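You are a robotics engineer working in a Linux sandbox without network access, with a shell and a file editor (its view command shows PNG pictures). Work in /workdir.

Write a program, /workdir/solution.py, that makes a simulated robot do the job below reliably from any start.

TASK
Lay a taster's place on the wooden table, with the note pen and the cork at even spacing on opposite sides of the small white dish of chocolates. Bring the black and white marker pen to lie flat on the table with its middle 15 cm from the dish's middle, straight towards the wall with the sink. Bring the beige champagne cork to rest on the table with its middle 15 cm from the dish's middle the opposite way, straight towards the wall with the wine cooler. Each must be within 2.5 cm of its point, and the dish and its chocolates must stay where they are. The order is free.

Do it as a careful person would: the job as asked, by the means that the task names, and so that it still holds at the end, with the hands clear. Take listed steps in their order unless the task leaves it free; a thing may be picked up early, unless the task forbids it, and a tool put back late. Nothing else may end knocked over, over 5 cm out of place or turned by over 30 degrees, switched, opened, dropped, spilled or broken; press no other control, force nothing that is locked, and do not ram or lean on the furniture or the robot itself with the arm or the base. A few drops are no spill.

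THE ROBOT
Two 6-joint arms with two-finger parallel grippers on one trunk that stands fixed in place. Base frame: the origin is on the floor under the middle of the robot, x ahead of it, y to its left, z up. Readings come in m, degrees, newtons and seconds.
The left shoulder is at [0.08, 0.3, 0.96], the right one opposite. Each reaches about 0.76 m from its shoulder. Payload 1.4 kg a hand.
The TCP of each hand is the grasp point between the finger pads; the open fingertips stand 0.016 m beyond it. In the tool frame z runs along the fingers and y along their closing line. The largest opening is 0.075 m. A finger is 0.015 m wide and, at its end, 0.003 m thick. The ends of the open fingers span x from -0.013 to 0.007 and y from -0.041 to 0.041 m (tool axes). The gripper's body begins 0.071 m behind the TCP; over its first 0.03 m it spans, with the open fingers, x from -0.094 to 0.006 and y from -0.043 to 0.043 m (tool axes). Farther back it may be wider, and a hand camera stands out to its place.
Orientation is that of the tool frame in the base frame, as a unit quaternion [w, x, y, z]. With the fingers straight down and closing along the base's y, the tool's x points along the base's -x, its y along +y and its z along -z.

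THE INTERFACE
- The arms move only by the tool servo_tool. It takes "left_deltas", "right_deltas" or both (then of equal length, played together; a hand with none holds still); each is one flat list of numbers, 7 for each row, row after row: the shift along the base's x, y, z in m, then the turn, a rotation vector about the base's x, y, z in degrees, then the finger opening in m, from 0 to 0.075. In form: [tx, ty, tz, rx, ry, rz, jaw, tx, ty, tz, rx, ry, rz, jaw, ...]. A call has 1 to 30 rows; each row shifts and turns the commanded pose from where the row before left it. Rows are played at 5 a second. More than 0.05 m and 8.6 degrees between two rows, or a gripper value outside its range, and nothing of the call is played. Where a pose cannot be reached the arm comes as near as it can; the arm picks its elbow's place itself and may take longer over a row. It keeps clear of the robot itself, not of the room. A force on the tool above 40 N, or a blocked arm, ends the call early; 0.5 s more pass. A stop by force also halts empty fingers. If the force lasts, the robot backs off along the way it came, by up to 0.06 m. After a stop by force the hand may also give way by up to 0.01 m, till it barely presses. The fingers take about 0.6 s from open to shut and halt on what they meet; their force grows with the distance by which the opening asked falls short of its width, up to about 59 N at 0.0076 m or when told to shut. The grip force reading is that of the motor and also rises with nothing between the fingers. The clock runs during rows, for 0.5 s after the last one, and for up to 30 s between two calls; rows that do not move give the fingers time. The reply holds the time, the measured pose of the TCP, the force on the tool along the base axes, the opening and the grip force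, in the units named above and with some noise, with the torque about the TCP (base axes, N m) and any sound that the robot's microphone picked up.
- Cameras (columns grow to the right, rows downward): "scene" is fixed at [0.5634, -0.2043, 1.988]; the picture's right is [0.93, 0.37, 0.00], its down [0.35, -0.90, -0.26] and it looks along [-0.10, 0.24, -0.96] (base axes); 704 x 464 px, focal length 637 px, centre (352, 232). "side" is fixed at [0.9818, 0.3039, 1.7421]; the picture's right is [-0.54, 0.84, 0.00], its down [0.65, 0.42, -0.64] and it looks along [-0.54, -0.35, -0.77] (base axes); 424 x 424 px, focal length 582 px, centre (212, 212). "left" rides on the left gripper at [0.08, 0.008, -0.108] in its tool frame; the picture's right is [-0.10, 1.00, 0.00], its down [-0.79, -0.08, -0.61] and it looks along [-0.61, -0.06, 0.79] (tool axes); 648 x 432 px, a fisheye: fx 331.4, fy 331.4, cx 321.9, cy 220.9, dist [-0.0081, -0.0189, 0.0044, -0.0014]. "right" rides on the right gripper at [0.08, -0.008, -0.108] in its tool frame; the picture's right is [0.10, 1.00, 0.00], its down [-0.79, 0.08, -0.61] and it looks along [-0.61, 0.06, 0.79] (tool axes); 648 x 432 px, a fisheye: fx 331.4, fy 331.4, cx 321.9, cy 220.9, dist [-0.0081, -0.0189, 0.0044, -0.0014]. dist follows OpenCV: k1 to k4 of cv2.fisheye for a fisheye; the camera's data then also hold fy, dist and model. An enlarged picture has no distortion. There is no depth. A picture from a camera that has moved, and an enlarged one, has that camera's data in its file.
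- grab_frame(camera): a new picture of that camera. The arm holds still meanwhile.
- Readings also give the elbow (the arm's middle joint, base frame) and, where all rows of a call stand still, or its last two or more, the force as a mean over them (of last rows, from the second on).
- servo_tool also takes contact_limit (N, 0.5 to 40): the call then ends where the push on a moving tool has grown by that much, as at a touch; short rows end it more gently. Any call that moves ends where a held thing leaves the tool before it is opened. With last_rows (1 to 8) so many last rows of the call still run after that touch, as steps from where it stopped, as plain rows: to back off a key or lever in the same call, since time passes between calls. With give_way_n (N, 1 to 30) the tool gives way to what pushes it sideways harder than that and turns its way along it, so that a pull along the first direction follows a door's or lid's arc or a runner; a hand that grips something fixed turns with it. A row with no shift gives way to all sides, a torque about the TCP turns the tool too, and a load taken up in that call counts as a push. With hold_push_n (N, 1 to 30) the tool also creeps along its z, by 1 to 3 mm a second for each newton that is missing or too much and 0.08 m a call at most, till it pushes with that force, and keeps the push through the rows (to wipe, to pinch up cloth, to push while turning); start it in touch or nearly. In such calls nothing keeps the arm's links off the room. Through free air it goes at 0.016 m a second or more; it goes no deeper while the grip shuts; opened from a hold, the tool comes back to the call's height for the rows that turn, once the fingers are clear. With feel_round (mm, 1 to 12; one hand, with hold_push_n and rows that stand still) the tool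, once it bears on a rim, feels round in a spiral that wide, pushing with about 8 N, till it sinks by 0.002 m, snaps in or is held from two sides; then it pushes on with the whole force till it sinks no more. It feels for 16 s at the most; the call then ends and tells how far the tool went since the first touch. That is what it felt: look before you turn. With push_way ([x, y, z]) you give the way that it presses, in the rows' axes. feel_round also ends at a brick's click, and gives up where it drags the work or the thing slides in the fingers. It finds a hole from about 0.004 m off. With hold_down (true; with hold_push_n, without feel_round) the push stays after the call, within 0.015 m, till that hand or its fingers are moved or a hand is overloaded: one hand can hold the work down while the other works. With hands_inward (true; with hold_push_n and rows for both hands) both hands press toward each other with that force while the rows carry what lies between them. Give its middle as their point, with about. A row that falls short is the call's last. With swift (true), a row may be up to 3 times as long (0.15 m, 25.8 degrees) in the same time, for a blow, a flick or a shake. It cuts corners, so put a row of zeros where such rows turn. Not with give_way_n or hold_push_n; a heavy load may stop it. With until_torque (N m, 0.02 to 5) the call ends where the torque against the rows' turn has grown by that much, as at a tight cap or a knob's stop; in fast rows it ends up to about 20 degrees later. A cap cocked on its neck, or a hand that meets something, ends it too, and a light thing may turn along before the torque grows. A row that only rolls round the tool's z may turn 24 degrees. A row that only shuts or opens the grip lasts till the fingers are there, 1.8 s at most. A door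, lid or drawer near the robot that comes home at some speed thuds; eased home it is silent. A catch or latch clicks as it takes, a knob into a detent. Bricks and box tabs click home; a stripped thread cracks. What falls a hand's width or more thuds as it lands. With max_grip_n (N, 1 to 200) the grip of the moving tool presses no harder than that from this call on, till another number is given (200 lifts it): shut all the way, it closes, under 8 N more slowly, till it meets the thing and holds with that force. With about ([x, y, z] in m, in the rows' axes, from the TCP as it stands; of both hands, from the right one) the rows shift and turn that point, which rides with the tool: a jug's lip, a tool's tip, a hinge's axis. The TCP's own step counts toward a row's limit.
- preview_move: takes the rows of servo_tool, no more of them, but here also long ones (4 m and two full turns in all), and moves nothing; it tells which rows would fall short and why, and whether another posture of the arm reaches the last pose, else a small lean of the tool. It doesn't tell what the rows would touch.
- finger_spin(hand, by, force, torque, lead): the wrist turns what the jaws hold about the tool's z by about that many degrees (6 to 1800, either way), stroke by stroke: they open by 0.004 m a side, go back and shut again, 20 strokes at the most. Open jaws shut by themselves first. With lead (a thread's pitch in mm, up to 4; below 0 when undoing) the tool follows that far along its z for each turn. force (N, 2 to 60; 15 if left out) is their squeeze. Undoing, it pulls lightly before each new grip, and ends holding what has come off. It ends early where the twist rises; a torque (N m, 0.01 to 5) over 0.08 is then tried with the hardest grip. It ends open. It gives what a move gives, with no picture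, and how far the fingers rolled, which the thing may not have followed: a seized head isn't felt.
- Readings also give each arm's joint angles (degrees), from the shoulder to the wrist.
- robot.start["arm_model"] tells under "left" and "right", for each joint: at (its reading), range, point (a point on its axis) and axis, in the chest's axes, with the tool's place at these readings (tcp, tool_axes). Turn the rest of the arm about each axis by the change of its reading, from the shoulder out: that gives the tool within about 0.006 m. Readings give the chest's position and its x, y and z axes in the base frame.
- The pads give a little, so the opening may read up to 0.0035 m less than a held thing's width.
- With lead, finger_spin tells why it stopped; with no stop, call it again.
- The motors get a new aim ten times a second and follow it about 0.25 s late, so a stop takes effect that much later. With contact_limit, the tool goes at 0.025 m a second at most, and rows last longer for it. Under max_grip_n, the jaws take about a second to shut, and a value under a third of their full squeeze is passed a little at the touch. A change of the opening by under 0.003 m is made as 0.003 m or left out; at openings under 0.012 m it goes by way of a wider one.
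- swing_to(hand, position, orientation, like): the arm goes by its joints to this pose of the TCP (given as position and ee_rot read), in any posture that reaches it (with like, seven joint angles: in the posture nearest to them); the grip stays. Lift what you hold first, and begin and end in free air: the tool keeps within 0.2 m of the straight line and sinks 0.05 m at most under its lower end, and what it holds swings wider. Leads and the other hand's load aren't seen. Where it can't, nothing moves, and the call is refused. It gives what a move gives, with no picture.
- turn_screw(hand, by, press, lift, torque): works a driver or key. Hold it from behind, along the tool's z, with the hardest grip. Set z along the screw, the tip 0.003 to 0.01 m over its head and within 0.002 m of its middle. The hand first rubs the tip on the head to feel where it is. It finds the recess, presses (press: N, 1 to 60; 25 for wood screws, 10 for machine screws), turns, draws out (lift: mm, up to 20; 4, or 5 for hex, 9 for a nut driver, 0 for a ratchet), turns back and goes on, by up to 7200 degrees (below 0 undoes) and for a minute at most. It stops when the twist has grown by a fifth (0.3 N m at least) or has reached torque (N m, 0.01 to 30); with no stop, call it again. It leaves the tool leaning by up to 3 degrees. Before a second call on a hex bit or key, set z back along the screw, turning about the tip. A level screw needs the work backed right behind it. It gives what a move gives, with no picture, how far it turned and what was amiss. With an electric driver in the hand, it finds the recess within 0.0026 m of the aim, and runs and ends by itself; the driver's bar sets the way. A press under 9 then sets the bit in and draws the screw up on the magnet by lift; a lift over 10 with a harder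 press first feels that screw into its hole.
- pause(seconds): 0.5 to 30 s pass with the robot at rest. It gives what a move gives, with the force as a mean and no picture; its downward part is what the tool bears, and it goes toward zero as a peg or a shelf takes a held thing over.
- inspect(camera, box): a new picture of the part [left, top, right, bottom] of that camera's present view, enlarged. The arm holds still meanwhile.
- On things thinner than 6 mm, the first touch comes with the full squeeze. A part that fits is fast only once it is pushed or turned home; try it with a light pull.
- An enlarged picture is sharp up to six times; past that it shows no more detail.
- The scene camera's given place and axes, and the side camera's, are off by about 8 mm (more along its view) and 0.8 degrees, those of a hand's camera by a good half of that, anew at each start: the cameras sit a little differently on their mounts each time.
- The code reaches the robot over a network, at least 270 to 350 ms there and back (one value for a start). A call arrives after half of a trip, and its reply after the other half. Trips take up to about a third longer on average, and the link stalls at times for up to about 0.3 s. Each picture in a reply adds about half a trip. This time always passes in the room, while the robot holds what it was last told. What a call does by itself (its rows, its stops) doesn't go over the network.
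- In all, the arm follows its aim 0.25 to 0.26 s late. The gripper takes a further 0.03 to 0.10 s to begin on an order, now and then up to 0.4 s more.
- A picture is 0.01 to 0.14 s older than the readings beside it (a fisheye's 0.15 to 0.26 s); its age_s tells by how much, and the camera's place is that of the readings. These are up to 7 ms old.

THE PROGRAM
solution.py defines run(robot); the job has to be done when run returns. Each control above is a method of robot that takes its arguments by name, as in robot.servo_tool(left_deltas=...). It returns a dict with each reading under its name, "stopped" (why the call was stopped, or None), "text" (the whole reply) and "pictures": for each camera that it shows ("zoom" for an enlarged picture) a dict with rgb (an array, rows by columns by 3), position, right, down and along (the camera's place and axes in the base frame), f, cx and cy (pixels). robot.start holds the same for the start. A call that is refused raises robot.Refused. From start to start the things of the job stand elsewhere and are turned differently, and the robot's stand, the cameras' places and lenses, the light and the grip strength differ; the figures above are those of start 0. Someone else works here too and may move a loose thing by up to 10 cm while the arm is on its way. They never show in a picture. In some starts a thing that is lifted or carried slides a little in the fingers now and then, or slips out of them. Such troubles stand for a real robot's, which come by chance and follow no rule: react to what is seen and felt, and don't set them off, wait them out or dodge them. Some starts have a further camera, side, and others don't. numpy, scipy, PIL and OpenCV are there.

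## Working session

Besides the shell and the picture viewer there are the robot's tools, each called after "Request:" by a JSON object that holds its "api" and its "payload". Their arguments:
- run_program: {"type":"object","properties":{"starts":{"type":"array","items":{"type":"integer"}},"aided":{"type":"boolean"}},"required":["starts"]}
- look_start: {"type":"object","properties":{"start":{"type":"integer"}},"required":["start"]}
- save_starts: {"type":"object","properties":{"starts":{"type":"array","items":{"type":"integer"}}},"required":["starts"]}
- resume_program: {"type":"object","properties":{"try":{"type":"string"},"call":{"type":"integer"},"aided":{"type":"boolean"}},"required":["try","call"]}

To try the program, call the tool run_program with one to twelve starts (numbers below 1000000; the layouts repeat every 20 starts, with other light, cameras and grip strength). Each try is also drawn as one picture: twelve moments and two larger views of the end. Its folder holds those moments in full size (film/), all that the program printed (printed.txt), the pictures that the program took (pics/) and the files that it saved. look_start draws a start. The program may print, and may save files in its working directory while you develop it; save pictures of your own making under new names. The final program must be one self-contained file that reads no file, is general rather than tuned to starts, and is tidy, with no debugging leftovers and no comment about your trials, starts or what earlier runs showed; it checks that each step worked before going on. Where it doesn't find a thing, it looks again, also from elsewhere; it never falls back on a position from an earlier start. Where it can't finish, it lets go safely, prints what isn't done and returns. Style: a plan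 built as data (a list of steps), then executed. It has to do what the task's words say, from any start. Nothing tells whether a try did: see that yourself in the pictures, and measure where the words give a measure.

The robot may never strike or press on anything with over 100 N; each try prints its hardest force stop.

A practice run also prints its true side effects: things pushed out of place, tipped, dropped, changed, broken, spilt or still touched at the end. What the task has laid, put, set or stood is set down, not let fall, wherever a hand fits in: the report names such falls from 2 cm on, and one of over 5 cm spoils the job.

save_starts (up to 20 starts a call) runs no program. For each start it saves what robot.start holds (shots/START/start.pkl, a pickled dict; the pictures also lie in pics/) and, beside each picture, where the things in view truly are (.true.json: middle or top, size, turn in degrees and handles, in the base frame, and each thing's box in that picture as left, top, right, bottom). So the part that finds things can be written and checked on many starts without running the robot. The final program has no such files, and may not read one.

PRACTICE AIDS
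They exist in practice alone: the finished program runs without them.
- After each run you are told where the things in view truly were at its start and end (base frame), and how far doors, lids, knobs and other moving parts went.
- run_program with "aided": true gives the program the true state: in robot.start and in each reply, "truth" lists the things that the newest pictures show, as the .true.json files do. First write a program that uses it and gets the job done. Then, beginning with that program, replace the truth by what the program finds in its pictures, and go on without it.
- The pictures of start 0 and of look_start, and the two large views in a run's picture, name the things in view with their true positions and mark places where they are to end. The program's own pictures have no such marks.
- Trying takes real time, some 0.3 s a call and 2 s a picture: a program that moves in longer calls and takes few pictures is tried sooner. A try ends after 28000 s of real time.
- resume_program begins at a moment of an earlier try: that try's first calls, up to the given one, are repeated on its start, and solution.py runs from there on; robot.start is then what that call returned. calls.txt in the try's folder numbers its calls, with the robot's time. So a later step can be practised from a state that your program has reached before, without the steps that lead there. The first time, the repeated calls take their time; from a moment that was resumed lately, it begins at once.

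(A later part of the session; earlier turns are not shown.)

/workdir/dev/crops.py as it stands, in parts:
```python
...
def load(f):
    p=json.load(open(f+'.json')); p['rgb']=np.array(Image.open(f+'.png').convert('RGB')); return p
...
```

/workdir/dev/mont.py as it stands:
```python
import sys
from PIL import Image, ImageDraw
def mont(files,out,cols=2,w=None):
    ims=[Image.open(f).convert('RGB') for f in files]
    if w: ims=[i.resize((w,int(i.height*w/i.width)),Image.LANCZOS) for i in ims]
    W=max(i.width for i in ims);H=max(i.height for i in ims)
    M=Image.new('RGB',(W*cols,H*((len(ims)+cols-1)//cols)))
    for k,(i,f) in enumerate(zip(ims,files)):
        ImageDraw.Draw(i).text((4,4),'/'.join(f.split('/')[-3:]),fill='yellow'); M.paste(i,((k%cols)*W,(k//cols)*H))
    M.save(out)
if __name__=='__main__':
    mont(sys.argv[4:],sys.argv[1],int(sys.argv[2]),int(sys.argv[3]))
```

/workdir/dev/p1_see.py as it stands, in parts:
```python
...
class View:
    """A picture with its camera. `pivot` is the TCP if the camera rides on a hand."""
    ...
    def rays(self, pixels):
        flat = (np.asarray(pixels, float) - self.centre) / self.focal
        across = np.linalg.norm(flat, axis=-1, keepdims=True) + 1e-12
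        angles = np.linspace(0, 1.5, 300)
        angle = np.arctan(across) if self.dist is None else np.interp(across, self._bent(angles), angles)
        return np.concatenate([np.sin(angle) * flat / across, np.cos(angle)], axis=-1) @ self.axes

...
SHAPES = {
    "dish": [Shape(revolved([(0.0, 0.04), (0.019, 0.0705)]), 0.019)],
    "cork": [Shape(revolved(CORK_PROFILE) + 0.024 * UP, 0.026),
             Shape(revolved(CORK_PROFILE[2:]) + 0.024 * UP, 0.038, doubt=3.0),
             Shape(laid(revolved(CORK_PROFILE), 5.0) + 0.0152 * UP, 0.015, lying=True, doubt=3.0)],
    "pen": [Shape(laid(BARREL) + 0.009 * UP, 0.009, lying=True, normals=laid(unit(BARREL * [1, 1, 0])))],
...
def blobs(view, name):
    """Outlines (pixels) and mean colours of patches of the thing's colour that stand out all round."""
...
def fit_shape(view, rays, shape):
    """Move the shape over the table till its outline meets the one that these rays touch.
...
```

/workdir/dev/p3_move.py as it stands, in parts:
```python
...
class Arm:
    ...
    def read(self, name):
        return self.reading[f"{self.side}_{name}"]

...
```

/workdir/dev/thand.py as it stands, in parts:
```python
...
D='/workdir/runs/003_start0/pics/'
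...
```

Request:
{"api": "run_program", "payload": {"starts": [0]}}

```text
start 0: the program ran to its end; ended at 181 s after 123 calls; force stops 0; side effects: none; picture: runs/008_start0/film.png
truly, at the start (base frame, m): marker pen middle [0.538, -0.137, 0.929], turned -70.0 degrees; tasting table top [0.643, 0.05, 0.92], turned -90.0 degrees; champagne cork middle [0.525, 0.117, 0.944], turned -3.0 degrees; small dish middle [0.664, 0.022, 0.93], turned -90.0 degrees; left table drawer middle [0.515, 0.382, 0.799], slid to 0.0 (shut 0.0, open 0.34); right table drawer middle [0.514, -0.278, 0.799], slid to 0.0 (shut 0.0, open 0.34); tumbler middle [0.62, -0.63, 0.966], turned -90.0 degrees; spittoon middle [0.67, -0.46, 1.003], turned -100.0 degrees; dark chocolate middle [0.655, 0.043, 0.933], turned 109.0 degrees
truly, at the end (base frame, m): marker pen middle [0.678, -0.132, 0.929], turned 9.0 degrees; tasting table top [0.643, 0.05, 0.92], turned -90.0 degrees; champagne cork middle [0.673, 0.172, 0.944], turned 12.0 degrees; small dish middle [0.664, 0.022, 0.93], turned -90.0 degrees; tumbler middle [0.62, -0.63, 0.966], turned -90.0 degrees; right table drawer middle [0.514, -0.278, 0.799], slid to 0.0 (shut 0.0, open 0.34); spittoon middle [0.67, -0.46, 1.003], turned -100.0 degrees
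truly, parts that move: left table drawer slides from 0 (shut) to 340 (open) mm: 0 at the start, 0 to 0 on the way, 0 at the end; right table drawer slides from 0 (shut) to 340 (open) mm: 0 at the start, 0 to 0 on the way, 0 at the end
6, 6.8] Fz 1.75 w 0.0163 g 26.8  
    t146.5 r n3 at [0.6519, -0.1434, 0.9401] [14.6, 45.0, 0.2] lag [-0.3, 2.6, 7.7] Fz 1.53 w 0.0163 g 26.4  
    t147.9 r n3 at [0.6519, -0.1434, 0.9369] [14.6, 45.1, 0.2] lag [-0.3, 2.6, 7.5] Fz 1.92 w 0.0163 g 26.6  
    t149.4 r n3 at [0.653, -0.1429, 0.9364] [14.6, 45.4, 0.1] lag [0.8, 3.1, 10.0] Fz 2.72 w 0.0163 g 26.9  
    t150.8 r n3 at [0.6539, -0.1432, 0.9359] [14.6, 45.6, 0.1] lag [1.7, 2.8, 12.5] Fz 4.02 w 0.0163 g 26.8  
    t152.2 r n3 at [0.6562, -0.1423, 0.9357] [14.7, 46.3, 0.1] lag [4.0, 3.7, 15.3] Fz 4.74 w 0.0161 g 26.4  
    t153.6 r n3 at [0.6574, -0.1421, 0.9353] [14.7, 46.8, 0.1] lag [5.2, 3.9, 17.9] Fz 5.52 w 0.0161 g 26.0  
    t155.0 r n3 at [0.6592, -0.1415, 0.935] [14.6, 47.4, 0.1] lag [7.0, 4.5, 20.6] Fz 6.09 w 0.0161 g 26.4  
    t156.0 r n1 at [0.6593, -0.1414, 0.9353] [14.6, 47.4, 0.1] lag [7.1, 4.6, 12.9] Fz -1.1 w 0.0161 g 26.1  
  step let_go pen
    t158.4 r n7 at [0.6558, -0.1421, 0.9328] [14.7, 46.4, 0.1] lag [3.6, 3.9, 10.4] Fz -0.24 w 0.04 g 0.0  
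    t160.4 r n6 at [0.6265, -0.1489, 0.9788] [14.7, 46.4, 0.2] lag [4.6, 2.1, -4.0] Fz 0.3 w 0.04 g 0.0  
    t165.0 r n19 at [0.2539, -0.4911, 1.042] [-45.5, 28.4, -0.0] lag [3.0, -0.2, 2.0] Fz 1.4 w 0.04 g 0.1  
   look scene dish near [0.671, 0.0241] -> xy[0.6708, 0.0242] yaw75 up rise0 m2.8 tcp 
   look scene cork near [0.6799, 0.1774] -> xy[0.68, 0.176] yaw69 up rise0 m1.5 tcp 
   look scene pen near [0.6864, -0.1284] -> xy[0.6859, -0.1287] yaw9 lying rise0 m1.2 tcp 
  step choose_grip pen
   plan pen ('right', Grip(tilt=45, twist=0, lean=0, offset=0.03, opening=0.04, cost=2.0025), [0.6365, -0.147, 0.9363, 14.8611, 45.0, 0.0], 2, np.float64(2.6))
  step hover pen
    t172.6 r n20 at [0.6009, -0.1537, 1.0051] [9.2, 45.6, 0.1] lag [-0.6, 0.9, 8.8] Fz 2.6 w 0.04 g 0.0  
  step register pen
   look right pen near [0.6835, -0.1415] -> xy[0.6434, -0.135] yaw-168 lying rise-3 m0.7 tcp [0.6009, -0.1537, 1.0051]
   look scene pen near [0.6458, -0.1221] -> None tcp 
pen: the pen is not where it was seen
    t178.8 r n20 at [0.2545, -0.4908, 1.0431] [-45.2, 28.3, 0.0] lag [3.6, 0.1, 3.1] Fz 1.9 w 0.04 g 0.0  
   look scene dish near [0.671, 0.0242] -> xy[0.6707, 0.0243] yaw74 up rise0 m2.7 tcp 
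   look scene cork near [0.68, 0.1772] -> xy[0.68, 0.176] yaw69 up rise0 m1.5 tcp 
   look scene pen near [0.686, -0.1286] -> xy[0.6859, -0.1287] yaw9 lying rise0 m1.3 tcp 
Done: the cork is 0.9 cm from its point.
Done: the pen is 1.5 cm from its point.
```

```bash
cd /workdir; cut -c1-230 runs/008_start0/printed.txt
```

```text
    t4.1 l n17 at [0.2493, 0.4886, 1.0383] [44.5, 27.7, 0.4] lag [-1.6, -2.3, -1.7] Fz -0.8 w 0.075 g 0.0  
    t7.5 r n13 at [0.2517, -0.4899, 1.0399] [-44.7, 27.9, 0.1] lag [0.8, 1.0, -0.1] Fz 2.0 w 0.075 g 0.1  
   look scene dish near [0.671, 0.0242] -> xy[0.6708, 0.0242] yaw75 up rise0 m2.8 tcp 
   look scene cork near [0.5304, 0.1219] -> xy[0.5312, 0.1207] yaw80 up rise0 m1.3 tcp 
   look scene pen near [0.5448, -0.1351] -> xy[0.5444, -0.1354] yaw-70 lying rise0 m4.7 tcp 
  step choose_grip cork
   plan cork ('left', Grip(tilt=50, twist=-100, lean=0, offset=0, opening=0.075, cost=0.25), [0.6678, 0.1748, 0.957, -11.6347, 50.0, 0.0], 2, np.float64(0.5))
  step hover cork
    t15.4 l n21 at [0.4629, 0.146, 1.0149] [-20.0, 49.4, -0.2] lag [0.1, -0.1, -2.1] Fz 2.1 w 0.075 g 0.1  
  step register cork
   look left cork near [0.5312, 0.1207] -> xy[0.5266, 0.1171] yaw155 up rise11 m2.0 tcp [0.4629, 0.146, 1.0149]
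   look scene cork near [0.5266, 0.1171] -> xy[0.5312, 0.1208] yaw80 up rise0 m1.6 tcp 
   plan cork ('left', Grip(tilt=50, twist=-100, lean=0, offset=0, opening=0.075, cost=0.25), [0.6632, 0.1712, 0.968, -12.0557, 50.0, 0.0], 2, np.float64(0.5))
  step hover cork
    t18.0 l n1 at [0.4572, 0.1436, 1.0194] [-20.3, 49.1, 0.0] lag [-0.9, 1.1, -8.6] Fz -2.7 w 0.075 g 0.2  
  step home_in cork
    t19.2 l n2 at [0.4903, 0.1313, 0.9988] [-20.1, 49.6, 0.0] lag [-3.5, 2.0, -1.2] Fz 0.2 w 0.075 g 0.0  
    t20.2 l n1 at [0.4933, 0.1293, 0.9995] [-20.4, 49.9, -0.1] lag [-3.4, 1.8, -1.5] Fz -1.7 w 0.075 g 0.1  
   look left cork near [0.5266, 0.1171] -> xy[0.5273, 0.1155] yaw153 up rise11 m2.0 tcp [0.4933, 0.1293, 0.9995]
  step grasp cork
    t22.7 l n4 at [0.5211, 0.1182, 0.9676] [-20.2, 49.6, -0.1] lag [-3.3, 1.7, -0.5] Fz -0.5 w 0.075 g 0.1  
    t23.7 l n1 at [0.5237, 0.1166, 0.9681] [-20.4, 49.9, -0.1] lag [-3.6, 1.5, -0.5] Fz -0.5 w 0.075 g 0.1  
    t27.9 l n7 at [0.5259, 0.116, 0.9695] [-20.2, 50.4, -0.0] lag [-1.4, 0.9, 0.9] Fz -0.2 w 0.0283 g 28.4  
  step lift cork
    t29.3 l n3 at [0.5239, 0.1176, 0.9926] [-20.4, 49.2, -0.0] lag [-0.5, 1.1, -10.5] Fz -3.3 w 0.0283 g 28.4  
    t30.3 l n1 at [0.5251, 0.1168, 1.0028] [-20.4, 49.7, -0.1] lag [0.2, 1.2, -9.3] Fz -2.8 w 0.0283 g 28.3  
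  step carry cork
   look scene dish near [0.6708, 0.0242] -> xy[0.671, 0.0242] yaw79 up rise0 m1.3 tcp 
   plan cork ('left', Grip(tilt=50, twist=-100, lean=0, offset=0, opening=0.075, cost=0.25), [0.6634, 0.1712, 0.9681, -12.0527, 50.0, 0.0], 2, np.float64(0.5))
    t33.6 l n10 at [0.6634, 0.1698, 0.992] [-12.1, 50.6, -0.0] lag [-0.0, -1.4, 3.9] Fz -4.3 w 0.0283 g 28.5  
    t34.6 l n1 at [0.6635, 0.1713, 0.9894] [-12.1, 50.1, -0.1] lag [0.0, -1.0, 4.6] Fz -2.3 w 0.0283 g 28.4  
  step set_down cork
    t36.0 l n3 at [0.663, 0.1714, 0.9828] [-12.1, 49.7, -0.1] lag [-0.5, -0.9, 4.0] Fz 2.49 w 0.0283 g 28.7  
    t37.4 l n3 at [0.6624, 0.1714, 0.9723] [-12.0, 49.1, -0.1] lag [-1.1, -0.9, -0.5] Fz 2.11 w 0.0283 g 28.2  
    t38.8 l n3 at [0.6636, 0.1715, 0.9701] [-12.0, 49.3, -0.0] lag [0.1, -0.8, 0.3] Fz 3.04 w 0.0283 g 28.6  
    t40.2 l n3 at [0.6654, 0.171, 0.97] [-12.1, 50.0, -0.1] lag [1.9, -1.3, 3.2] Fz 4.17 w 0.0283 g 28.6  
    t41.6 l n3 at [0.6668, 0.1708, 0.9697] [-12.1, 50.5, -0.0] lag [3.3, -1.5, 5.9] Fz 4.7 w 0.0283 g 28.4  
    t43.0 l n3 at [0.6671, 0.1707, 0.9697] [-12.0, 50.9, -0.0] lag [3.6, -1.6, 8.9] Fz 4.1 w 0.0283 g 28.8  
    t44.5 l n3 at [0.667, 0.1707, 0.9695] [-12.0, 51.2, -0.1] lag [3.5, -1.6, 11.7] Fz 4.18 w 0.0283 g 28.5  
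    t45.9 l n3 at [0.6674, 0.1705, 0.9695] [-12.0, 51.4, -0.1] lag [3.9, -1.8, 14.7] Fz 6.04 w 0.0283 g 28.8  
    t47.3 l n3 at [0.6679, 0.1704, 0.9694] [-12.0, 51.6, -0.1] lag [4.4, -1.9, 17.6] Fz 5.02 w 0.0283 g 28.6  
    t48.7 l n3 at [0.6678, 0.1705, 0.9693] [-12.0, 52.0, -0.0] lag [4.3, -1.8, 20.5] Fz 6.53 w 0.0283 g 28.5  
    t50.0 l n3 at [0.6683, 0.1702, 0.9692] [-11.9, 52.3, -0.0] lag [4.8, -2.1, 23.4] Fz 5.93 w 0.0283 g 28.6  
    t51.4 l n3 at [0.6696, 0.1699, 0.9689] [-12.0, 52.7, -0.1] lag [6.1, -2.4, 26.1] Fz 7.07 w 0.0283 g 28.3  
    t52.4 l n1 at [0.6692, 0.1702, 0.9693] [-12.0, 52.7, -0.1] lag [5.7, -2.1, 18.5] Fz -0.3 w 0.0283 g 28.8  
  step let_go cork
    t54.5 l n7 at [0.6711, 0.1687, 0.9722] [-12.1, 53.4, -0.1] lag [0.0, 0.0, 0.0] Fz -0.13 w 0.0523 g 0.1  ["left hand out of reach, approached as far as the arm can: row 1 (row 1: the arm can't take that pose from this posture; 
cork: the left hand can't reach its aim
    t59.3 l n20 at [0.2462, 0.4972, 1.0188] [45.2, 28.4, 0.1] lag [-4.7, 6.3, -21.2] Fz 0.4 w 0.0523 g 0.1  
   look scene dish near [0.671, 0.0242] -> xy[0.6708, 0.0243] yaw75 up rise0 m2.8 tcp 
   look scene cork near [0.68, 0.1775] -> xy[0.68, 0.176] yaw69 up rise0 m1.6 tcp 
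   look scene pen near [0.5448, -0.1351] -> xy[0.5444, -0.1353] yaw-70 lying rise0 m6.8 tcp 
  step choose_grip pen
   plan pen ('right', Grip(tilt=45, twist=15, lean=14, offset=0.015, opening=0.05, cost=4.9047530864197535), [0.6488, -0.1343, 0.9363, 15.715, 45.0, 0.0], 2, np.float64(6.7))
  step hover pen
    t71.0 r n34 at [0.5003, -0.0845, 1.0045] [-55.0, 44.6, 14.5] lag [-1.6, -1.3, 2.7] Fz -4.6 w 0.0501 g 0.0  
  step register pen
   look right pen near [0.5398, -0.1391] -> xy[0.5418, -0.1501] yaw-68 lying rise-6 m1.6 tcp [0.5003, -0.0845, 1.0045]
   look scene pen near [0.5465, -0.1464] -> xy[0.5449, -0.136] yaw-69 lying rise0 m6.6 tcp 
   plan pen ('right', Grip(tilt=45, twist=15, lean=7, offset=0, opening=0.05, cost=2.7299382716049383), [0.6648, -0.1406, 0.9303, 14.7647, 45.0, 0.0], 2, np.float64(4.8))
  step hover pen
    t74.0 r n2 at [0.5068, -0.1077, 0.9986] [-52.9, 45.6, 7.8] lag [-2.0, 0.9, 5.4] Fz -2.7 w 0.0501 g 0.0  
  step home_in pen
    t75.4 r n3 at [0.5379, -0.1475, 0.9526] [-52.9, 45.4, 6.3] lag [-1.1, 0.9, -5.6] Fz 0.1 w 0.0501 g 0.0  
    t76.4 r n1 at [0.5378, -0.1479, 0.9553] [-52.7, 44.8, 6.5] lag [-2.2, 1.4, -7.6] Fz -1.2 w 0.0501 g 0.1  
    t77.4 r n1 at [0.5391, -0.149, 0.9573] [-52.9, 44.7, 7.0] lag [-1.9, 0.7, -8.1] Fz -2.1 w 0.0501 g 0.2  
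   look right pen near [0.5418, -0.1501] -> xy[0.5729, -0.1683] yaw-78 lying rise-16 m10.8 tcp [0.5391, -0.149, 0.9573]
pen: the pen is not where it was seen
    t86.1 r n31 at [0.2528, -0.4932, 1.0423] [-45.2, 28.3, 0.0] lag [1.9, -2.3, 2.3] Fz 1.84 w 0.0501 g 0.1  
   look scene dish near [0.6709, 0.0242] -> xy[0.6708, 0.0243] yaw75 up rise0 m2.8 tcp 
   look scene cork near [0.6801, 0.1773] -> xy[0.68, 0.1759] yaw69 up rise0 m1.6 tcp 
   look scene pen near [0.5448, -0.1351] -> xy[0.544, -0.1356] yaw-70 lying rise0 m8.8 tcp 
  step choose_grip pen
   plan pen ('right', Grip(tilt=45, twist=15, lean=14, offset=0.015, opening=0.05, cost=4.9047530864197535), [0.6503, -0.1444, 0.9363, 14.7643, 45.0, 0.0], 2, np.float64(6.7))
  step hover pen
    t97.5 r n34 at [0.502, -0.0945, 1.005] [-55.0, 44.6, 14.0] lag [-0.8, -0.5, 3.2] Fz -4.3 w 0.0501 g 0.0  
  step register pen
   look right pen near [0.541, -0.1496] -> xy[0.5416, -0.1484] yaw-68 lying rise-5 m1.6 tcp [0.502, -0.0945, 1.005]
   look scene pen near [0.5446, -0.1343] -> None tcp 
   plan pen ('right', Grip(tilt=45, twist=15, lean=7, offset=0.015, opening=0.05, cost=3.089938271604938), [0.651, -0.1432, 0.931, 14.8614, 45.0, 0.0], 2, np.float64(4.8))
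  step hover pen
    t100.4 r n2 at [0.5028, -0.0936, 0.998] [-53.3, 44.9, 7.9] lag [0.1, -0.5, 4.1] Fz -5.0 w 0.0501 g 0.0  
  step home_in pen
    t101.8 r n3 at [0.5345, -0.1307, 0.9559] [-53.0, 45.3, 6.6] lag [1.4, 2.2, -3.0] Fz 2.9 w 0.0501 g 0.1  
    t102.8 r n1 at [0.5332, -0.1317, 0.9567] [-52.7, 45.2, 6.6] lag [1.3, 3.0, -4.8] Fz 2.1 w 0.0501 g 0.0  
   look right pen near [0.5416, -0.1484] -> xy[0.5344, -0.1409] yaw-74 lying rise4 m7.8 tcp [0.5332, -0.1317, 0.9567]
    t105.0 r n2 at [0.5275, -0.1244, 0.9737] [-58.8, 44.5, 7.3] lag [-0.0, 0.1, 5.2] Fz -1.9 w 0.0501 g 0.0  
    t105.9 r n1 at [0.528, -0.1241, 0.972] [-58.7, 45.0, 7.2] lag [0.4, 0.6, 8.0] Fz 2.2 w 0.0501 g 0.0  
    t106.9 r n1 at [0.527, -0.1248, 0.9635] [-58.5, 45.0, 6.5] lag [-0.2, 0.2, 2.5] Fz 1.3 w 0.0501 g 0.0  
    t107.9 r n1 at [0.5267, -0.1249, 0.9655] [-58.7, 45.1, 6.5] lag [-0.9, -0.1, 0.2] Fz 0.3 w 0.0501 g 0.0  
   look right pen near [0.5344, -0.1409] -> None tcp [0.5267, -0.1249, 0.9655]
  step grasp pen
    t110.0 r n1 at [0.5283, -0.1249, 0.9614] [-56.5, 45.3, 6.4] lag [0.3, 1.1, -5.0] Fz 2.9 w 0.0501 g 0.0  
    t111.1 r n1 at [0.5279, -0.1245, 0.9662] [-56.0, 44.8, 7.0] lag [0.1, 2.5, -4.5] Fz 3.0 w 0.0501 g 0.1  
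    t112.5 r n3 at [0.5273, -0.1251, 0.9611] [-56.0, 44.8, 7.0] lag [-0.5, 1.9, -3.6] Fz 2.23 w 0.0501 g 0.1  
    t113.9 r n3 at [0.5272, -0.1252, 0.955] [-56.0, 44.8, 7.0] lag [-0.6, 1.8, -3.7] Fz 2.28 w 0.0501 g 0.1  
    t115.3 r n3 at [0.5278, -0.1253, 0.9517] [-56.0, 44.8, 7.0] lag [0.0, 1.7, -4.0] Fz 1.78 w 0.0501 g 0.0  
    t116.7 r n3 at [0.5274, -0.1254, 0.9486] [-55.9, 44.9, 7.0] lag [-0.4, 1.6, -4.1] Fz 1.96 w 0.0501 g 0.1  
    t118.1 r n3 at [0.5274, -0.1253, 0.9459] [-55.9, 44.8, 6.9] lag [-0.4, 1.7, -3.8] Fz 1.5 w 0.0501 g 0.0  
    t119.5 r n3 at [0.5274, -0.1252, 0.9425] [-55.9, 44.8, 6.9] lag [-0.4, 1.8, -4.2] Fz 1.81 w 0.0501 g 0.0  
    t120.9 r n3 at [0.527, -0.1253, 0.9399] [-55.9, 44.8, 6.9] lag [-0.8, 1.7, -3.8] Fz 1.54 w 0.0501 g 0.0  
    t122.3 r n3 at [0.5279, -0.1251, 0.9383] [-55.9, 44.8, 7.2] lag [0.1, 1.9, -2.4] Fz 1.83 w 0.0501 g 0.0  
    t123.7 r n3 at [0.528, -0.1255, 0.9348] [-55.9, 44.8, 7.1] lag [0.2, 1.5, -2.9] Fz 1.32 w 0.0501 g 0.0  
    t125.0 r n3 at [0.5277, -0.1252, 0.9342] [-56.0, 44.8, 7.1] lag [-0.1, 1.8, -0.5] Fz 3.09 w 0.0501 g 0.0  
    t126.5 r n3 at [0.5277, -0.1253, 0.9341] [-55.9, 44.9, 7.4] lag [-0.1, 1.7, 2.4] Fz 3.74 w 0.0501 g 0.1  
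    t127.9 r n3 at [0.5276, -0.1253, 0.934] [-55.9, 45.1, 7.5] lag [-0.2, 1.7, 5.3] Fz 4.98 w 0.0501 g 0.0  
    t129.3 r n3 at [0.5276, -0.1254, 0.9339] [-55.7, 45.3, 7.7] lag [-0.2, 1.6, 8.2] Fz 5.62 w 0.0501 g 0.1  
    t130.3 r n1 at [0.5273, -0.1256, 0.9341] [-55.7, 45.3, 7.7] lag [-0.5, 1.4, 0.4] Fz -2.9 w 0.0501 g 0.1  
    t134.1 r n7 at [0.5272, -0.1257, 0.9355] [-55.8, 45.2, 7.5] lag [-0.6, 1.3, 3.7] Fz -0.22 w 0.0163 g 26.5  
  step lift pen
    t135.7 r n4 at [0.5272, -0.1252, 0.9797] [-56.1, 45.1, 7.2] lag [-0.8, 0.8, 3.3] Fz -3.4 w 0.0163 g 27.1  
    t136.7 r n1 at [0.5281, -0.1248, 0.9786] [-56.1, 45.1, 7.2] lag [-0.6, 2.0, 5.0] Fz 1.8 w 0.0163 g 27.0  
  step carry pen
   look scene dish near [0.6708, 0.0243] -> xy[0.6709, 0.0243] yaw77 up rise0 m1.4 tcp 
   plan pen None
    t141.3 r n17 at [0.6495, -0.1399, 0.9552] [14.7, 45.0, 0.1] lag [-1.5, 3.3, 4.2] Fz -3.9 w 0.0163 g 26.2  
    t142.3 r n1 at [0.6506, -0.1426, 0.9538] [14.7, 44.9, 0.1] lag [-1.6, 3.4, 6.4] Fz 0.0 w 0.0163 g 27.2  
  step set_down pen
    t143.7 r n3 at [0.6524, -0.1431, 0.9506] [14.6, 45.3, 0.1] lag [0.2, 2.9, 9.2] Fz 1.75 w 0.0163 g 26.5  
    t145.2 r n3 at [0.6517, -0.1434, 0.9422] [14.6, 45.0, 0.2] lag [-0.5, 2.6, 6.8] Fz 1.75 w 0.0163 g 26.8  
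    t146.5 r n3 at [0.6519, -0.1434, 0.9401] [14.6, 45.0, 0.2] lag [-0.3, 2.6, 7.7] Fz 1.53 w 0.0163 g 26.4  
    t147.9 r n3 at [0.6519, -0.1434, 0.9369] [14.6, 45.1, 0.2] lag [-0.3, 2.6, 7.5] Fz 1.92 w 0.0163 g 26.6  
    t149.4 r n3 at [0.653, -0.1429, 0.9364] [14.6, 45.4, 0.1] lag [0.8, 3.1, 10.0] Fz 2.72 w 0.0163 g 26.9  
    t150.8 r n3 at [0.6539, -0.1432, 0.9359] [14.6, 45.6, 0.1] lag [1.7, 2.8, 12.5] Fz 4.02 w 0.0163 g 26.8  
    t152.2 r n3 at [0.6562, -0.1423, 0.9357] [14.7, 46.3, 0.1] lag [4.0, 3.7, 15.3] Fz 4.74 w 0.0161 g 26.4  
    t153.6 r n3 at [0.6574, -0.1421, 0.9353] [14.7, 46.8, 0.1] lag [5.2, 3.9, 17.9] Fz 5.52 w 0.0161 g 26.0  
    t155.0 r n3 at [0.6592, -0.1415, 0.935] [14.6, 47.4, 0.1] lag [7.0, 4.5, 20.6] Fz 6.09 w 0.0161 g 26.4  
    t156.0 r n1 at [0.6593, -0.1414, 0.9353] [14.6, 47.4, 0.1] lag [7.1, 4.6, 12.9] Fz -1.1 w 0.0161 g 26.1  
  step let_go pen
    t158.4 r n7 at [0.6558, -0.1421, 0.9328] [14.7, 46.4, 0.1] lag [3.6, 3.9, 10.4] Fz -0.24 w 0.04 g 0.0  
    t160.4 r n6 at [0.6265, -0.1489, 0.9788] [14.7, 46.4, 0.2] lag [4.6, 2.1, -4.0] Fz 0.3 w 0.04 g 0.0  
    t165.0 r n19 at [0.2539, -0.4911, 1.042] [-45.5, 28.4, -0.0] lag [3.0, -0.2, 2.0] Fz 1.4 w 0.04 g 0.1  
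   look scene dish near [0.671, 0.0241] -> xy[0.6708, 0.0242] yaw75 up rise0 m2.8 tcp 
   look scene cork near [0.6799, 0.1774] -> xy[0.68, 0.176] yaw69 up rise0 m1.5 tcp 
   look scene pen near [0.6864, -0.1284] -> xy[0.6859, -0.1287] yaw9 lying rise0 m1.2 tcp 
  step choose_grip pen
   plan pen ('right', Grip(tilt=45, twist=0, lean=0, offset=0.03, opening=0.04, cost=2.0025), [0.6365, -0.147, 0.9363, 14.8611, 45.0, 0.0], 2, np.float64(2.6))
  step hover pen
    t172.6 r n20 at [0.6009, -0.1537, 1.0051] [9.2, 45.6, 0.1] lag [-0.6, 0.9, 8.8] Fz 2.6 w 0.04 g 0.0  
  step register pen
   look right pen near [0.6835, -0.1415] -> xy[0.6434, -0.135] yaw-168 lying rise-3 m0.7 tcp [0.6009, -0.1537, 1.0051]
   look scene pen near [0.6458, -0.1221] -> None tcp 
pen: the pen is not where it was seen
    t178.8 r n20 at [0.2545, -0.4908, 1.0431] [-45.2, 28.3, 0.0] lag [3.6, 0.1, 3.1] Fz 1.9 w 0.04 g 0.0  
   look scene dish near [0.671, 0.0242] -> xy[0.6707, 0.0243] yaw74 up rise0 m2.7 tcp 
   look scene cork near [0.68, 0.1772] -> xy[0.68, 0.176] yaw69 up rise0 m1.5 tcp 
   look scene pen near [0.686, -0.1286] -> xy[0.6859, -0.1287] yaw9 lying rise0 m1.3 tcp 
Done: the cork is 0.9 cm from its point.
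Done: the pen is 1.5 cm from its point.
```

View /workdir/runs/008_start0/film.png

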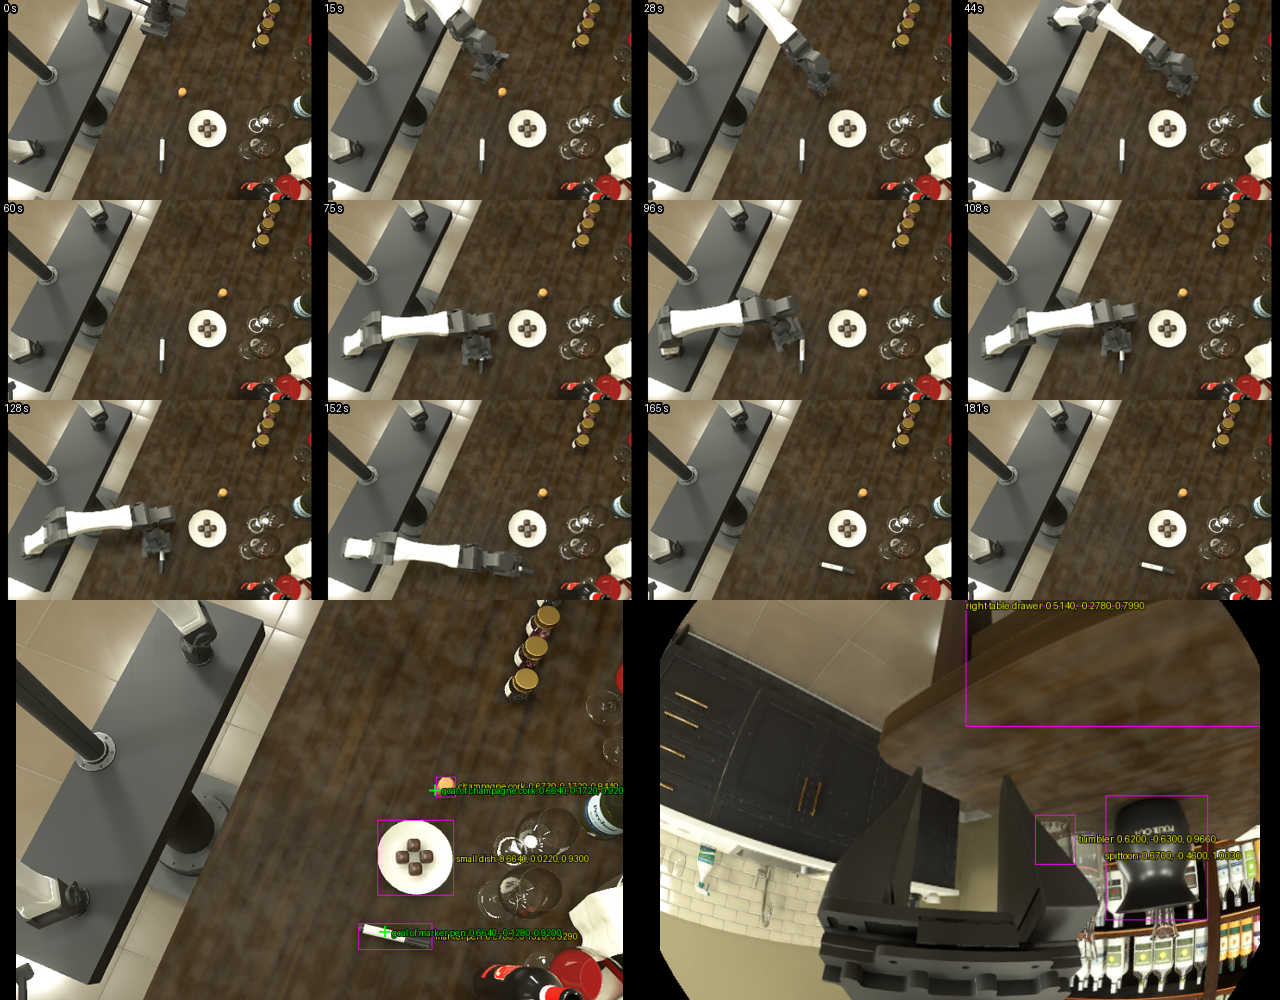

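```bash
cd /workdir; ls runs/008_start0/pics | grep png | tr '\n' ' '; grep -n "out of reach" runs/008_start0/printed.txt | cut -c100-; python3 dev/mont.py /tmp/a.png 4 480 $(ls runs/008_start0/pics/*.png | grep -v "000_" | while read f; do j=${f%.png}.json; python3 -c "
import json,sys
d=json.load(open('$j'))
if d['position'][2]<1.3: print('$f')"; done)
```

```text
000_left.png 000_right.png 000_scene.png 000_side.png 004_scene.png 005_zoom.png 006_zoom.png 007_zoom.png 010_left.png 011_zoom.png 012_zoom.png 016_left.png 018_zoom.png 025_zoom.png 048_scene.png 049_zoom.png 050_zoom.png 051_zoom.png 055_right.png 056_zoom.png 057_zoom.png 063_right.png 064_zoom.png 068_scene.png 069_zoom.png 070_zoom.png 071_zoom.png 075_right.png 076_zoom.png 077_zoom.png 082_right.png 083_zoom.png 089_right.png 090_zoom.png 114_zoom.png 133_scene.png 134_zoom.png 135_zoom.png 136_zoom.png 138_right.png 139_zoom.png 140_zoom.png 143_scene.png 144_zoom.png 145_zoom.png 146_zoom.png 0523 g 0.1  ["left hand out of reach, approached as far as the arm can: row 1 (row 1: the arm can't take that pose from this posture; short by 0.0 m and 4.0 degrees)"]
```

View /tmp/a.png

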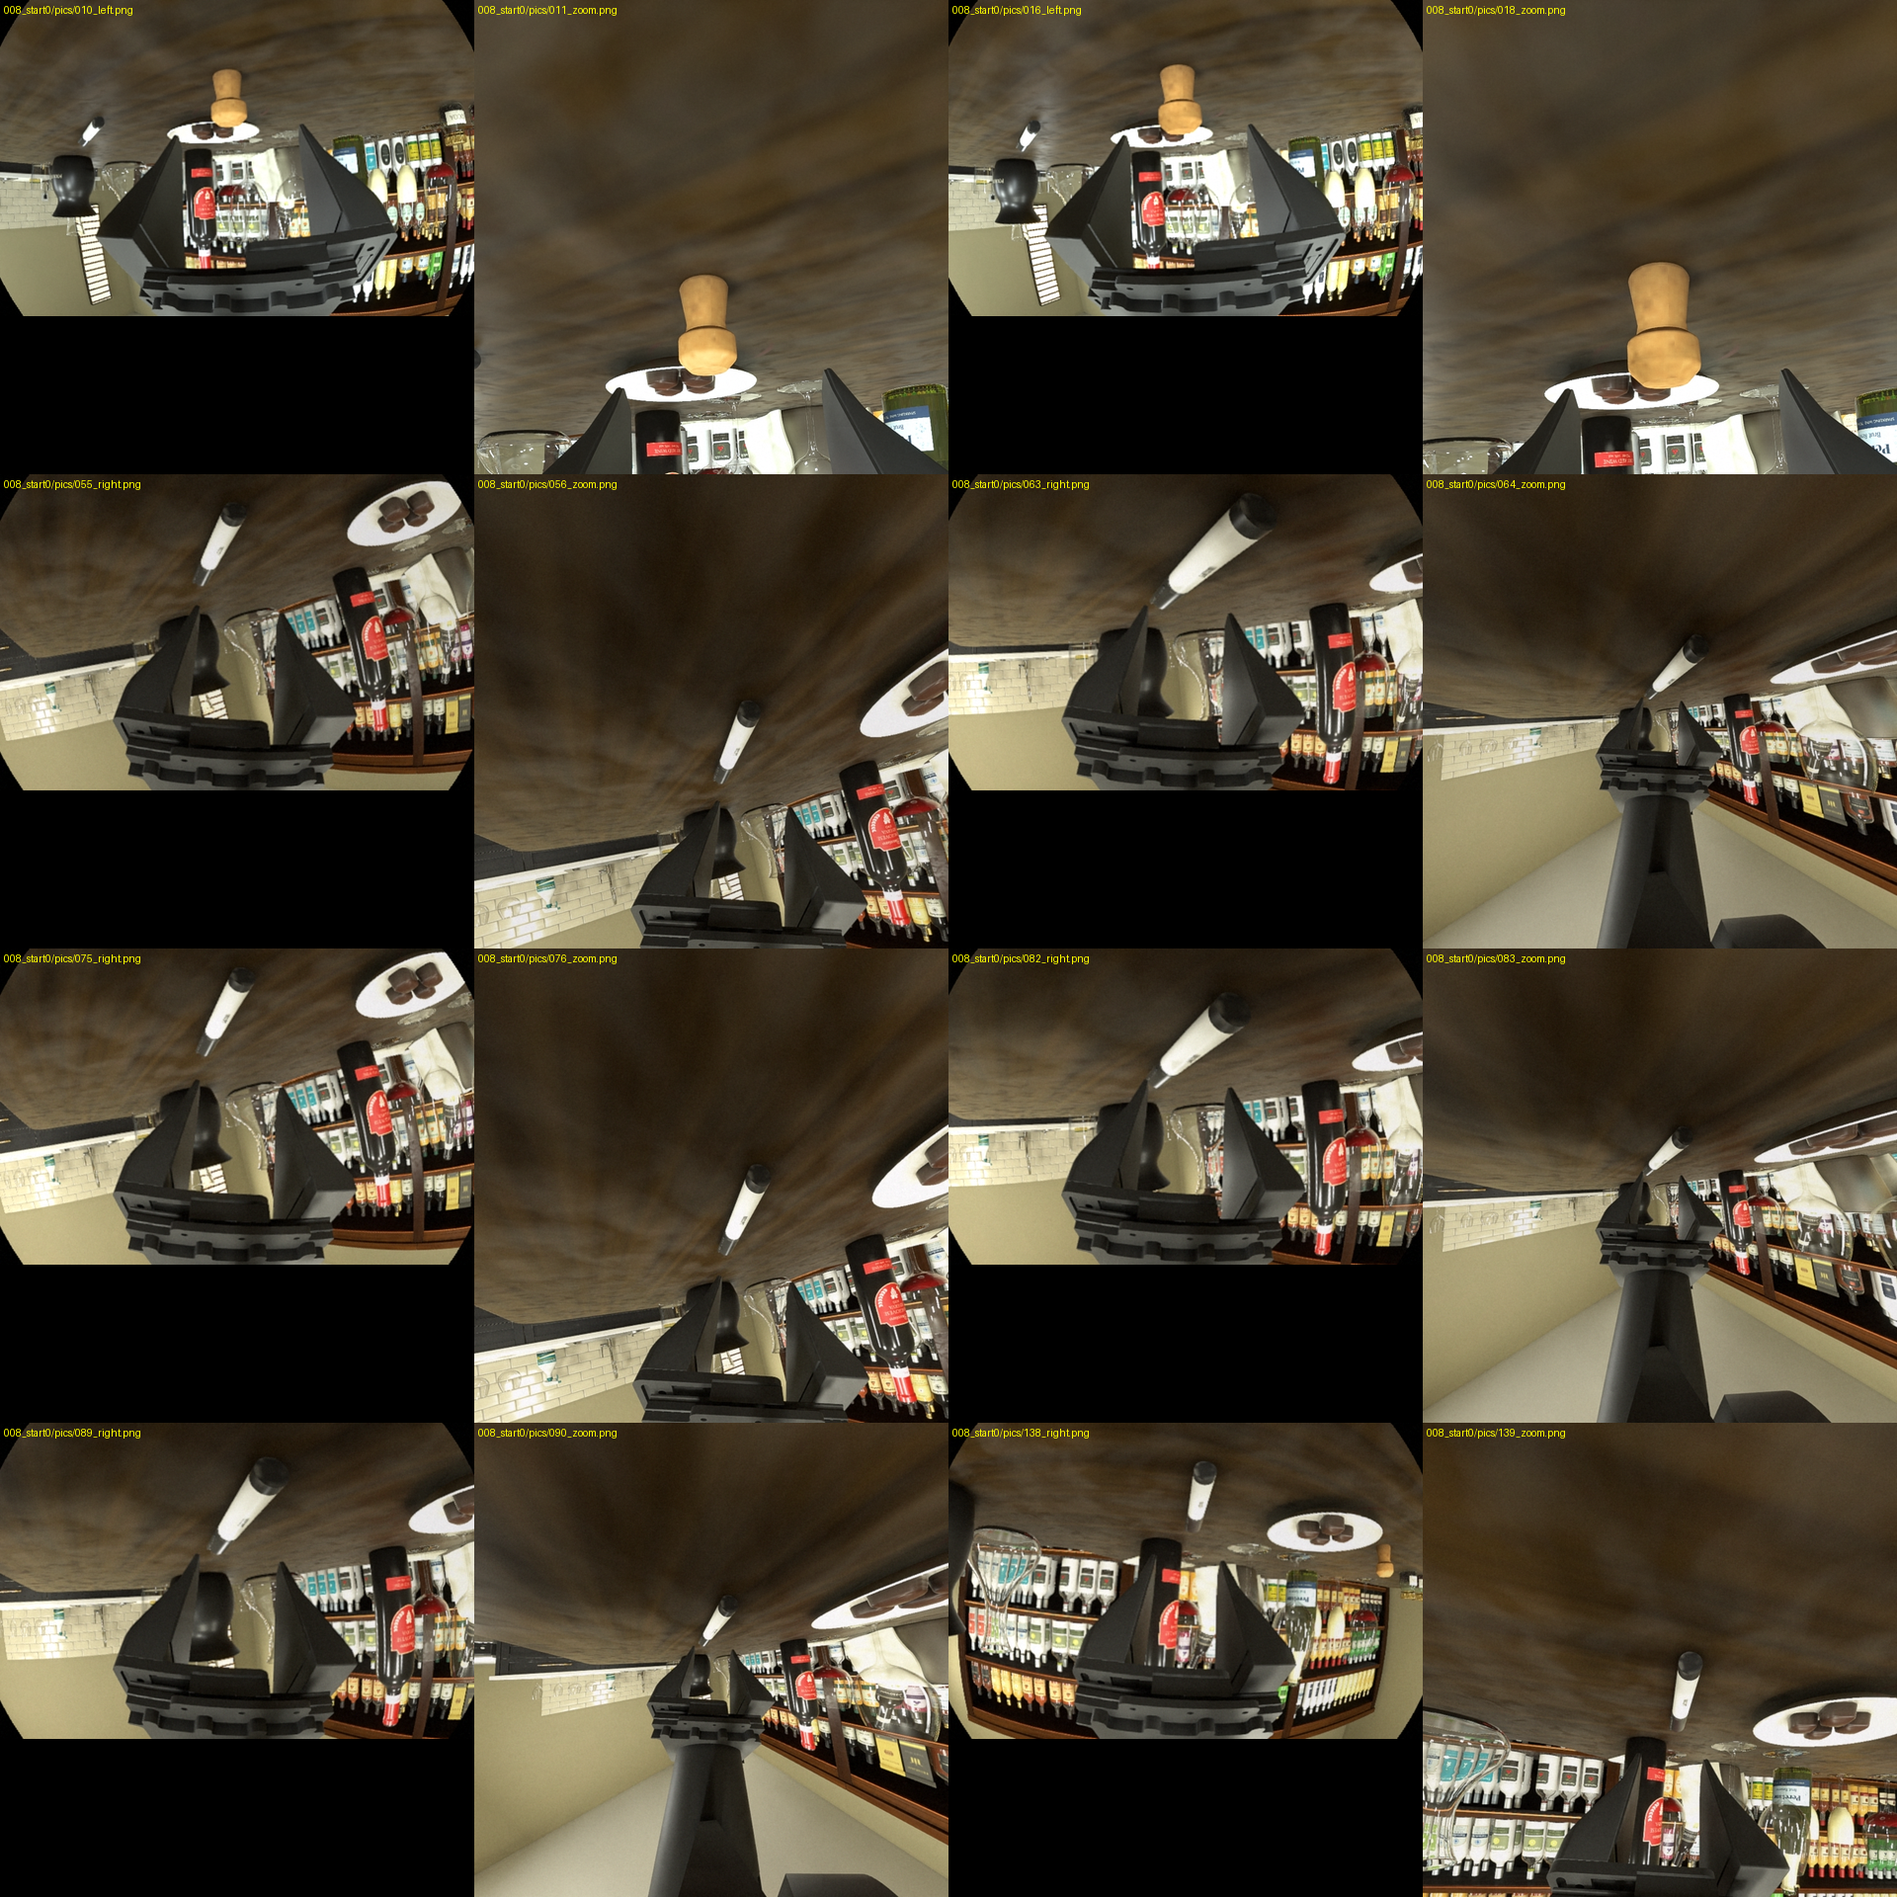

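```bash
cd /workdir; cat dev/thand.py; cat runs/008_start0/pics/063_right.json; cat > dev/tpen.py <<'E'
import json, sys, numpy as np
from PIL import Image, ImageDraw
exec(''.join(open('/workdir/dev/'+f).read() for f in ['p0_head.py','p1_see.py']))
def load(f):
    d=json.load(open(f[:-4]+'.json')); d['rgb']=np.array(Image.open(f).convert('RGB'))
    v=View(d); sg=1 if 'left' in f else -1
    A=np.array([[-0.0995*sg,0.995,0],[-0.787,-0.0787*sg,-0.612],[-0.609,-0.0609*sg,0.791]])
    R=v.axes.T@np.linalg.inv(A.T)
    v.pivot=v.position-R@[0.08,0.008*sg,-0.108]
    return v
if __name__=='__main__':
  M=Image.new('RGB',(4*480,2*480))
  for k,f in enumerate(sys.argv[1:]):
    v=load(f); print(f,'tcp',v.pivot.round(4))
    im=Image.open(f).convert('RGB'); S=3; im=im.resize((648*S,432*S),Image.BICUBIC); D=ImageDraw.Draw(im)
    best=None
    for o,c in blobs(v,'pen'):
        if o[:,1].min()>150 or not 230<o[:,0].mean()<420: continue
        s=fit_shape(v,v.rays(o),SHAPES['pen'][0])
        if s:
            print('   ',len(o),c,s.xy.round(4),round(s.yaw,1),round(s.rise,4),round(s.misfit,1))
            for p in o: D.point(((p[0]+.5)*S,(p[1]+.5)*S),fill='red')
    M.paste(im.crop((240*S,10*S,400*S+ 0,170*S)),(480*(k%4),480*(k//4)))
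  M.save('/tmp/a.png')
E
python3 dev/tpen.py runs/008_start0/pics/{055,075,063,082,089,138}_right.png
```

```text
import pickle, json, sys, time, numpy as np
from PIL import Image
exec(open('/workdir/dev/p0_head.py').read()+open('/workdir/dev/p1_see.py').read())
def load(f):
    p=json.load(open(f+'.json')); p['rgb']=np.array(Image.open(f+'.png').convert('RGB')); return p
D='/workdir/runs/003_start0/pics/'
for f,n,piv in [('001_zoom','pen',None),('002_zoom','cork',None),('003_zoom','dish',None),('006_left','cork',[0.4818,0.1339,1.0457]),('009_left','cork',[0.4905,0.1289,0.9933]),('012_left','cork',[0.5255,0.1164,0.9583]),('032_left','cork',[0.6596,0.1712,0.9992]),('032_left','dish',[0.6596,0.1712,0.9992]),('006_left','dish',[0.4818,0.1339,1.0457]),('006_left','pen',[0.4818,0.1339,1.0457]),('../../002_start0/pics/017_right','pen',[0.4957,-0.2995,1.0496])]:
    t=time.time(); v=View(load(D+f),None if piv is None else np.array(piv))
    print(f,n,[(s.xy.round(4),round(s.yaw),s.lying,round(s.rise,4),round(s.misfit,1)) for s in find(v,n,worst=60)],round(time.time()-t,2))
{"position": [0.4507, -0.0491, 0.9773], "right": [0.7522, 0.6569, 0.0526], "down": [0.0429, -0.1284, 0.9908], "along": [0.6576, -0.743, -0.1247], "f": 331.4, "cx": 321.9, "cy": 220.9, "fy": 331.4, "dist": [-0.0081, -0.0189, 0.0044, -0.0014], "model": "fisheye", "age_s": 0.253}runs/008_start0/pics/055_right.png tcp [ 0.5005 -0.0843  1.0055]
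    214 [219. 217. 203.] [ 0.5155 -0.0836] 106.6 0.0044 13.2
    212 [221. 219. 205.] [ 0.5157 -0.0848] 106.7 0.0032 14.5
    207 [222. 220. 207.] [ 0.5156 -0.0865] 107.0 0.0025 13.9
    162 [223. 221. 209.] [ 0.5288 -0.1132] 111.9 -0.0082 1.8
    150 [225. 223. 213.] [ 0.5409 -0.1282] 111.3 -0.0205 6.4
    144 [227. 226. 219.] [ 0.559  -0.1453] 110.5 -0.0335 20.2
runs/008_start0/pics/075_right.png tcp [ 0.5019 -0.0944  1.0061]
    230 [238. 236. 221.] [ 0.5159 -0.0845] 105.0 0.0037 15.1
    225 [239. 237. 224.] [ 0.5165 -0.0864] 105.5 0.0034 16.7
    221 [240. 238. 226.] [ 0.5164 -0.0878] 105.8 0.0026 17.0
    173 [242. 240. 228.] [ 0.5263 -0.1119] 112.5 -0.007 2.5
    168 [243. 241. 230.] [ 0.5303 -0.1176] 112.3 -0.0127 4.7
    182 [245. 242. 234.] [ 0.5441 -0.1293] 111.4 -0.0239 9.2
    146 [246. 244. 241.] [ 0.5566 -0.1474] 112.3 -0.0334 24.4
runs/008_start0/pics/063_right.png tcp [ 0.5391 -0.1488  0.958 ]
    329 [205. 202. 180.] [ 0.5237 -0.1022] 105.2 0.0058 12.6
    322 [208. 205. 183.] [ 0.5248 -0.1032] 105.2 0.0052 14.2
    310 [212. 209. 188.] [ 0.5364 -0.1074] 100.6 0.0022 21.0
    251 [219.5 217.  196. ] [ 0.5438 -0.1109] 110.0 -0.0039 14.6
runs/008_start0/pics/082_right.png tcp [ 0.5332 -0.1316  0.9573]
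    271 [225. 222. 202.] [ 0.5236 -0.1014] 105.8 0.003 10.1
    265 [227. 224. 205.] [ 0.5246 -0.1022] 105.9 0.0024 10.2
    262 [229. 226. 207.] [ 0.5255 -0.1034] 106.0 0.002 11.9
    249 [231. 228. 210.] [ 0.5267 -0.1055] 106.1 0.0014 14.2
    244 [234. 232. 214.] [ 0.5487 -0.119 ] 99.7 -0.0086 16.4
runs/008_start0/pics/089_right.png tcp [ 0.5269 -0.1248  0.9661]
    259 [225. 223. 205.] [ 0.525  -0.0996] 106.7 0.0015 10.5
    242 [227. 225. 208.] [ 0.5265 -0.1007] 107.1 0.001 10.7
    233 [228. 226. 209.] [ 0.5218 -0.1016] 108.8 0.0022 11.6
    226 [229. 227. 211.] [ 0.5278 -0.1031] 107.0 0.0003 12.7
    210 [231. 229. 215.] [ 0.5416 -0.1166] 104.4 -0.0103 14.0
    173 [236. 234. 223.] [ 0.5201 -0.103 ] 117.6 0.0014 32.7
runs/008_start0/pics/138_right.png tcp [ 0.6013 -0.1537  1.0064]
    194 [227. 224. 208.] [ 0.6276 -0.1331] -168.5 -0.007 12.8
    151 [229. 226. 210.] [ 0.6448 -0.1348] -168.5 -0.0031 0.8
    145 [230. 227. 212.] [ 0.6497 -0.1321] -168.3 -0.0043 1.0
    140 [230. 228. 213.] [ 0.6561 -0.1323] -168.4 -0.0066 1.7
    131 [231. 229. 215.] [ 0.6379 -0.1336] -168.5 0.0059 6.9
    118 [234. 232. 222.] [ 0.6686 -0.115 ] -170.8 -0.009 12.6
```

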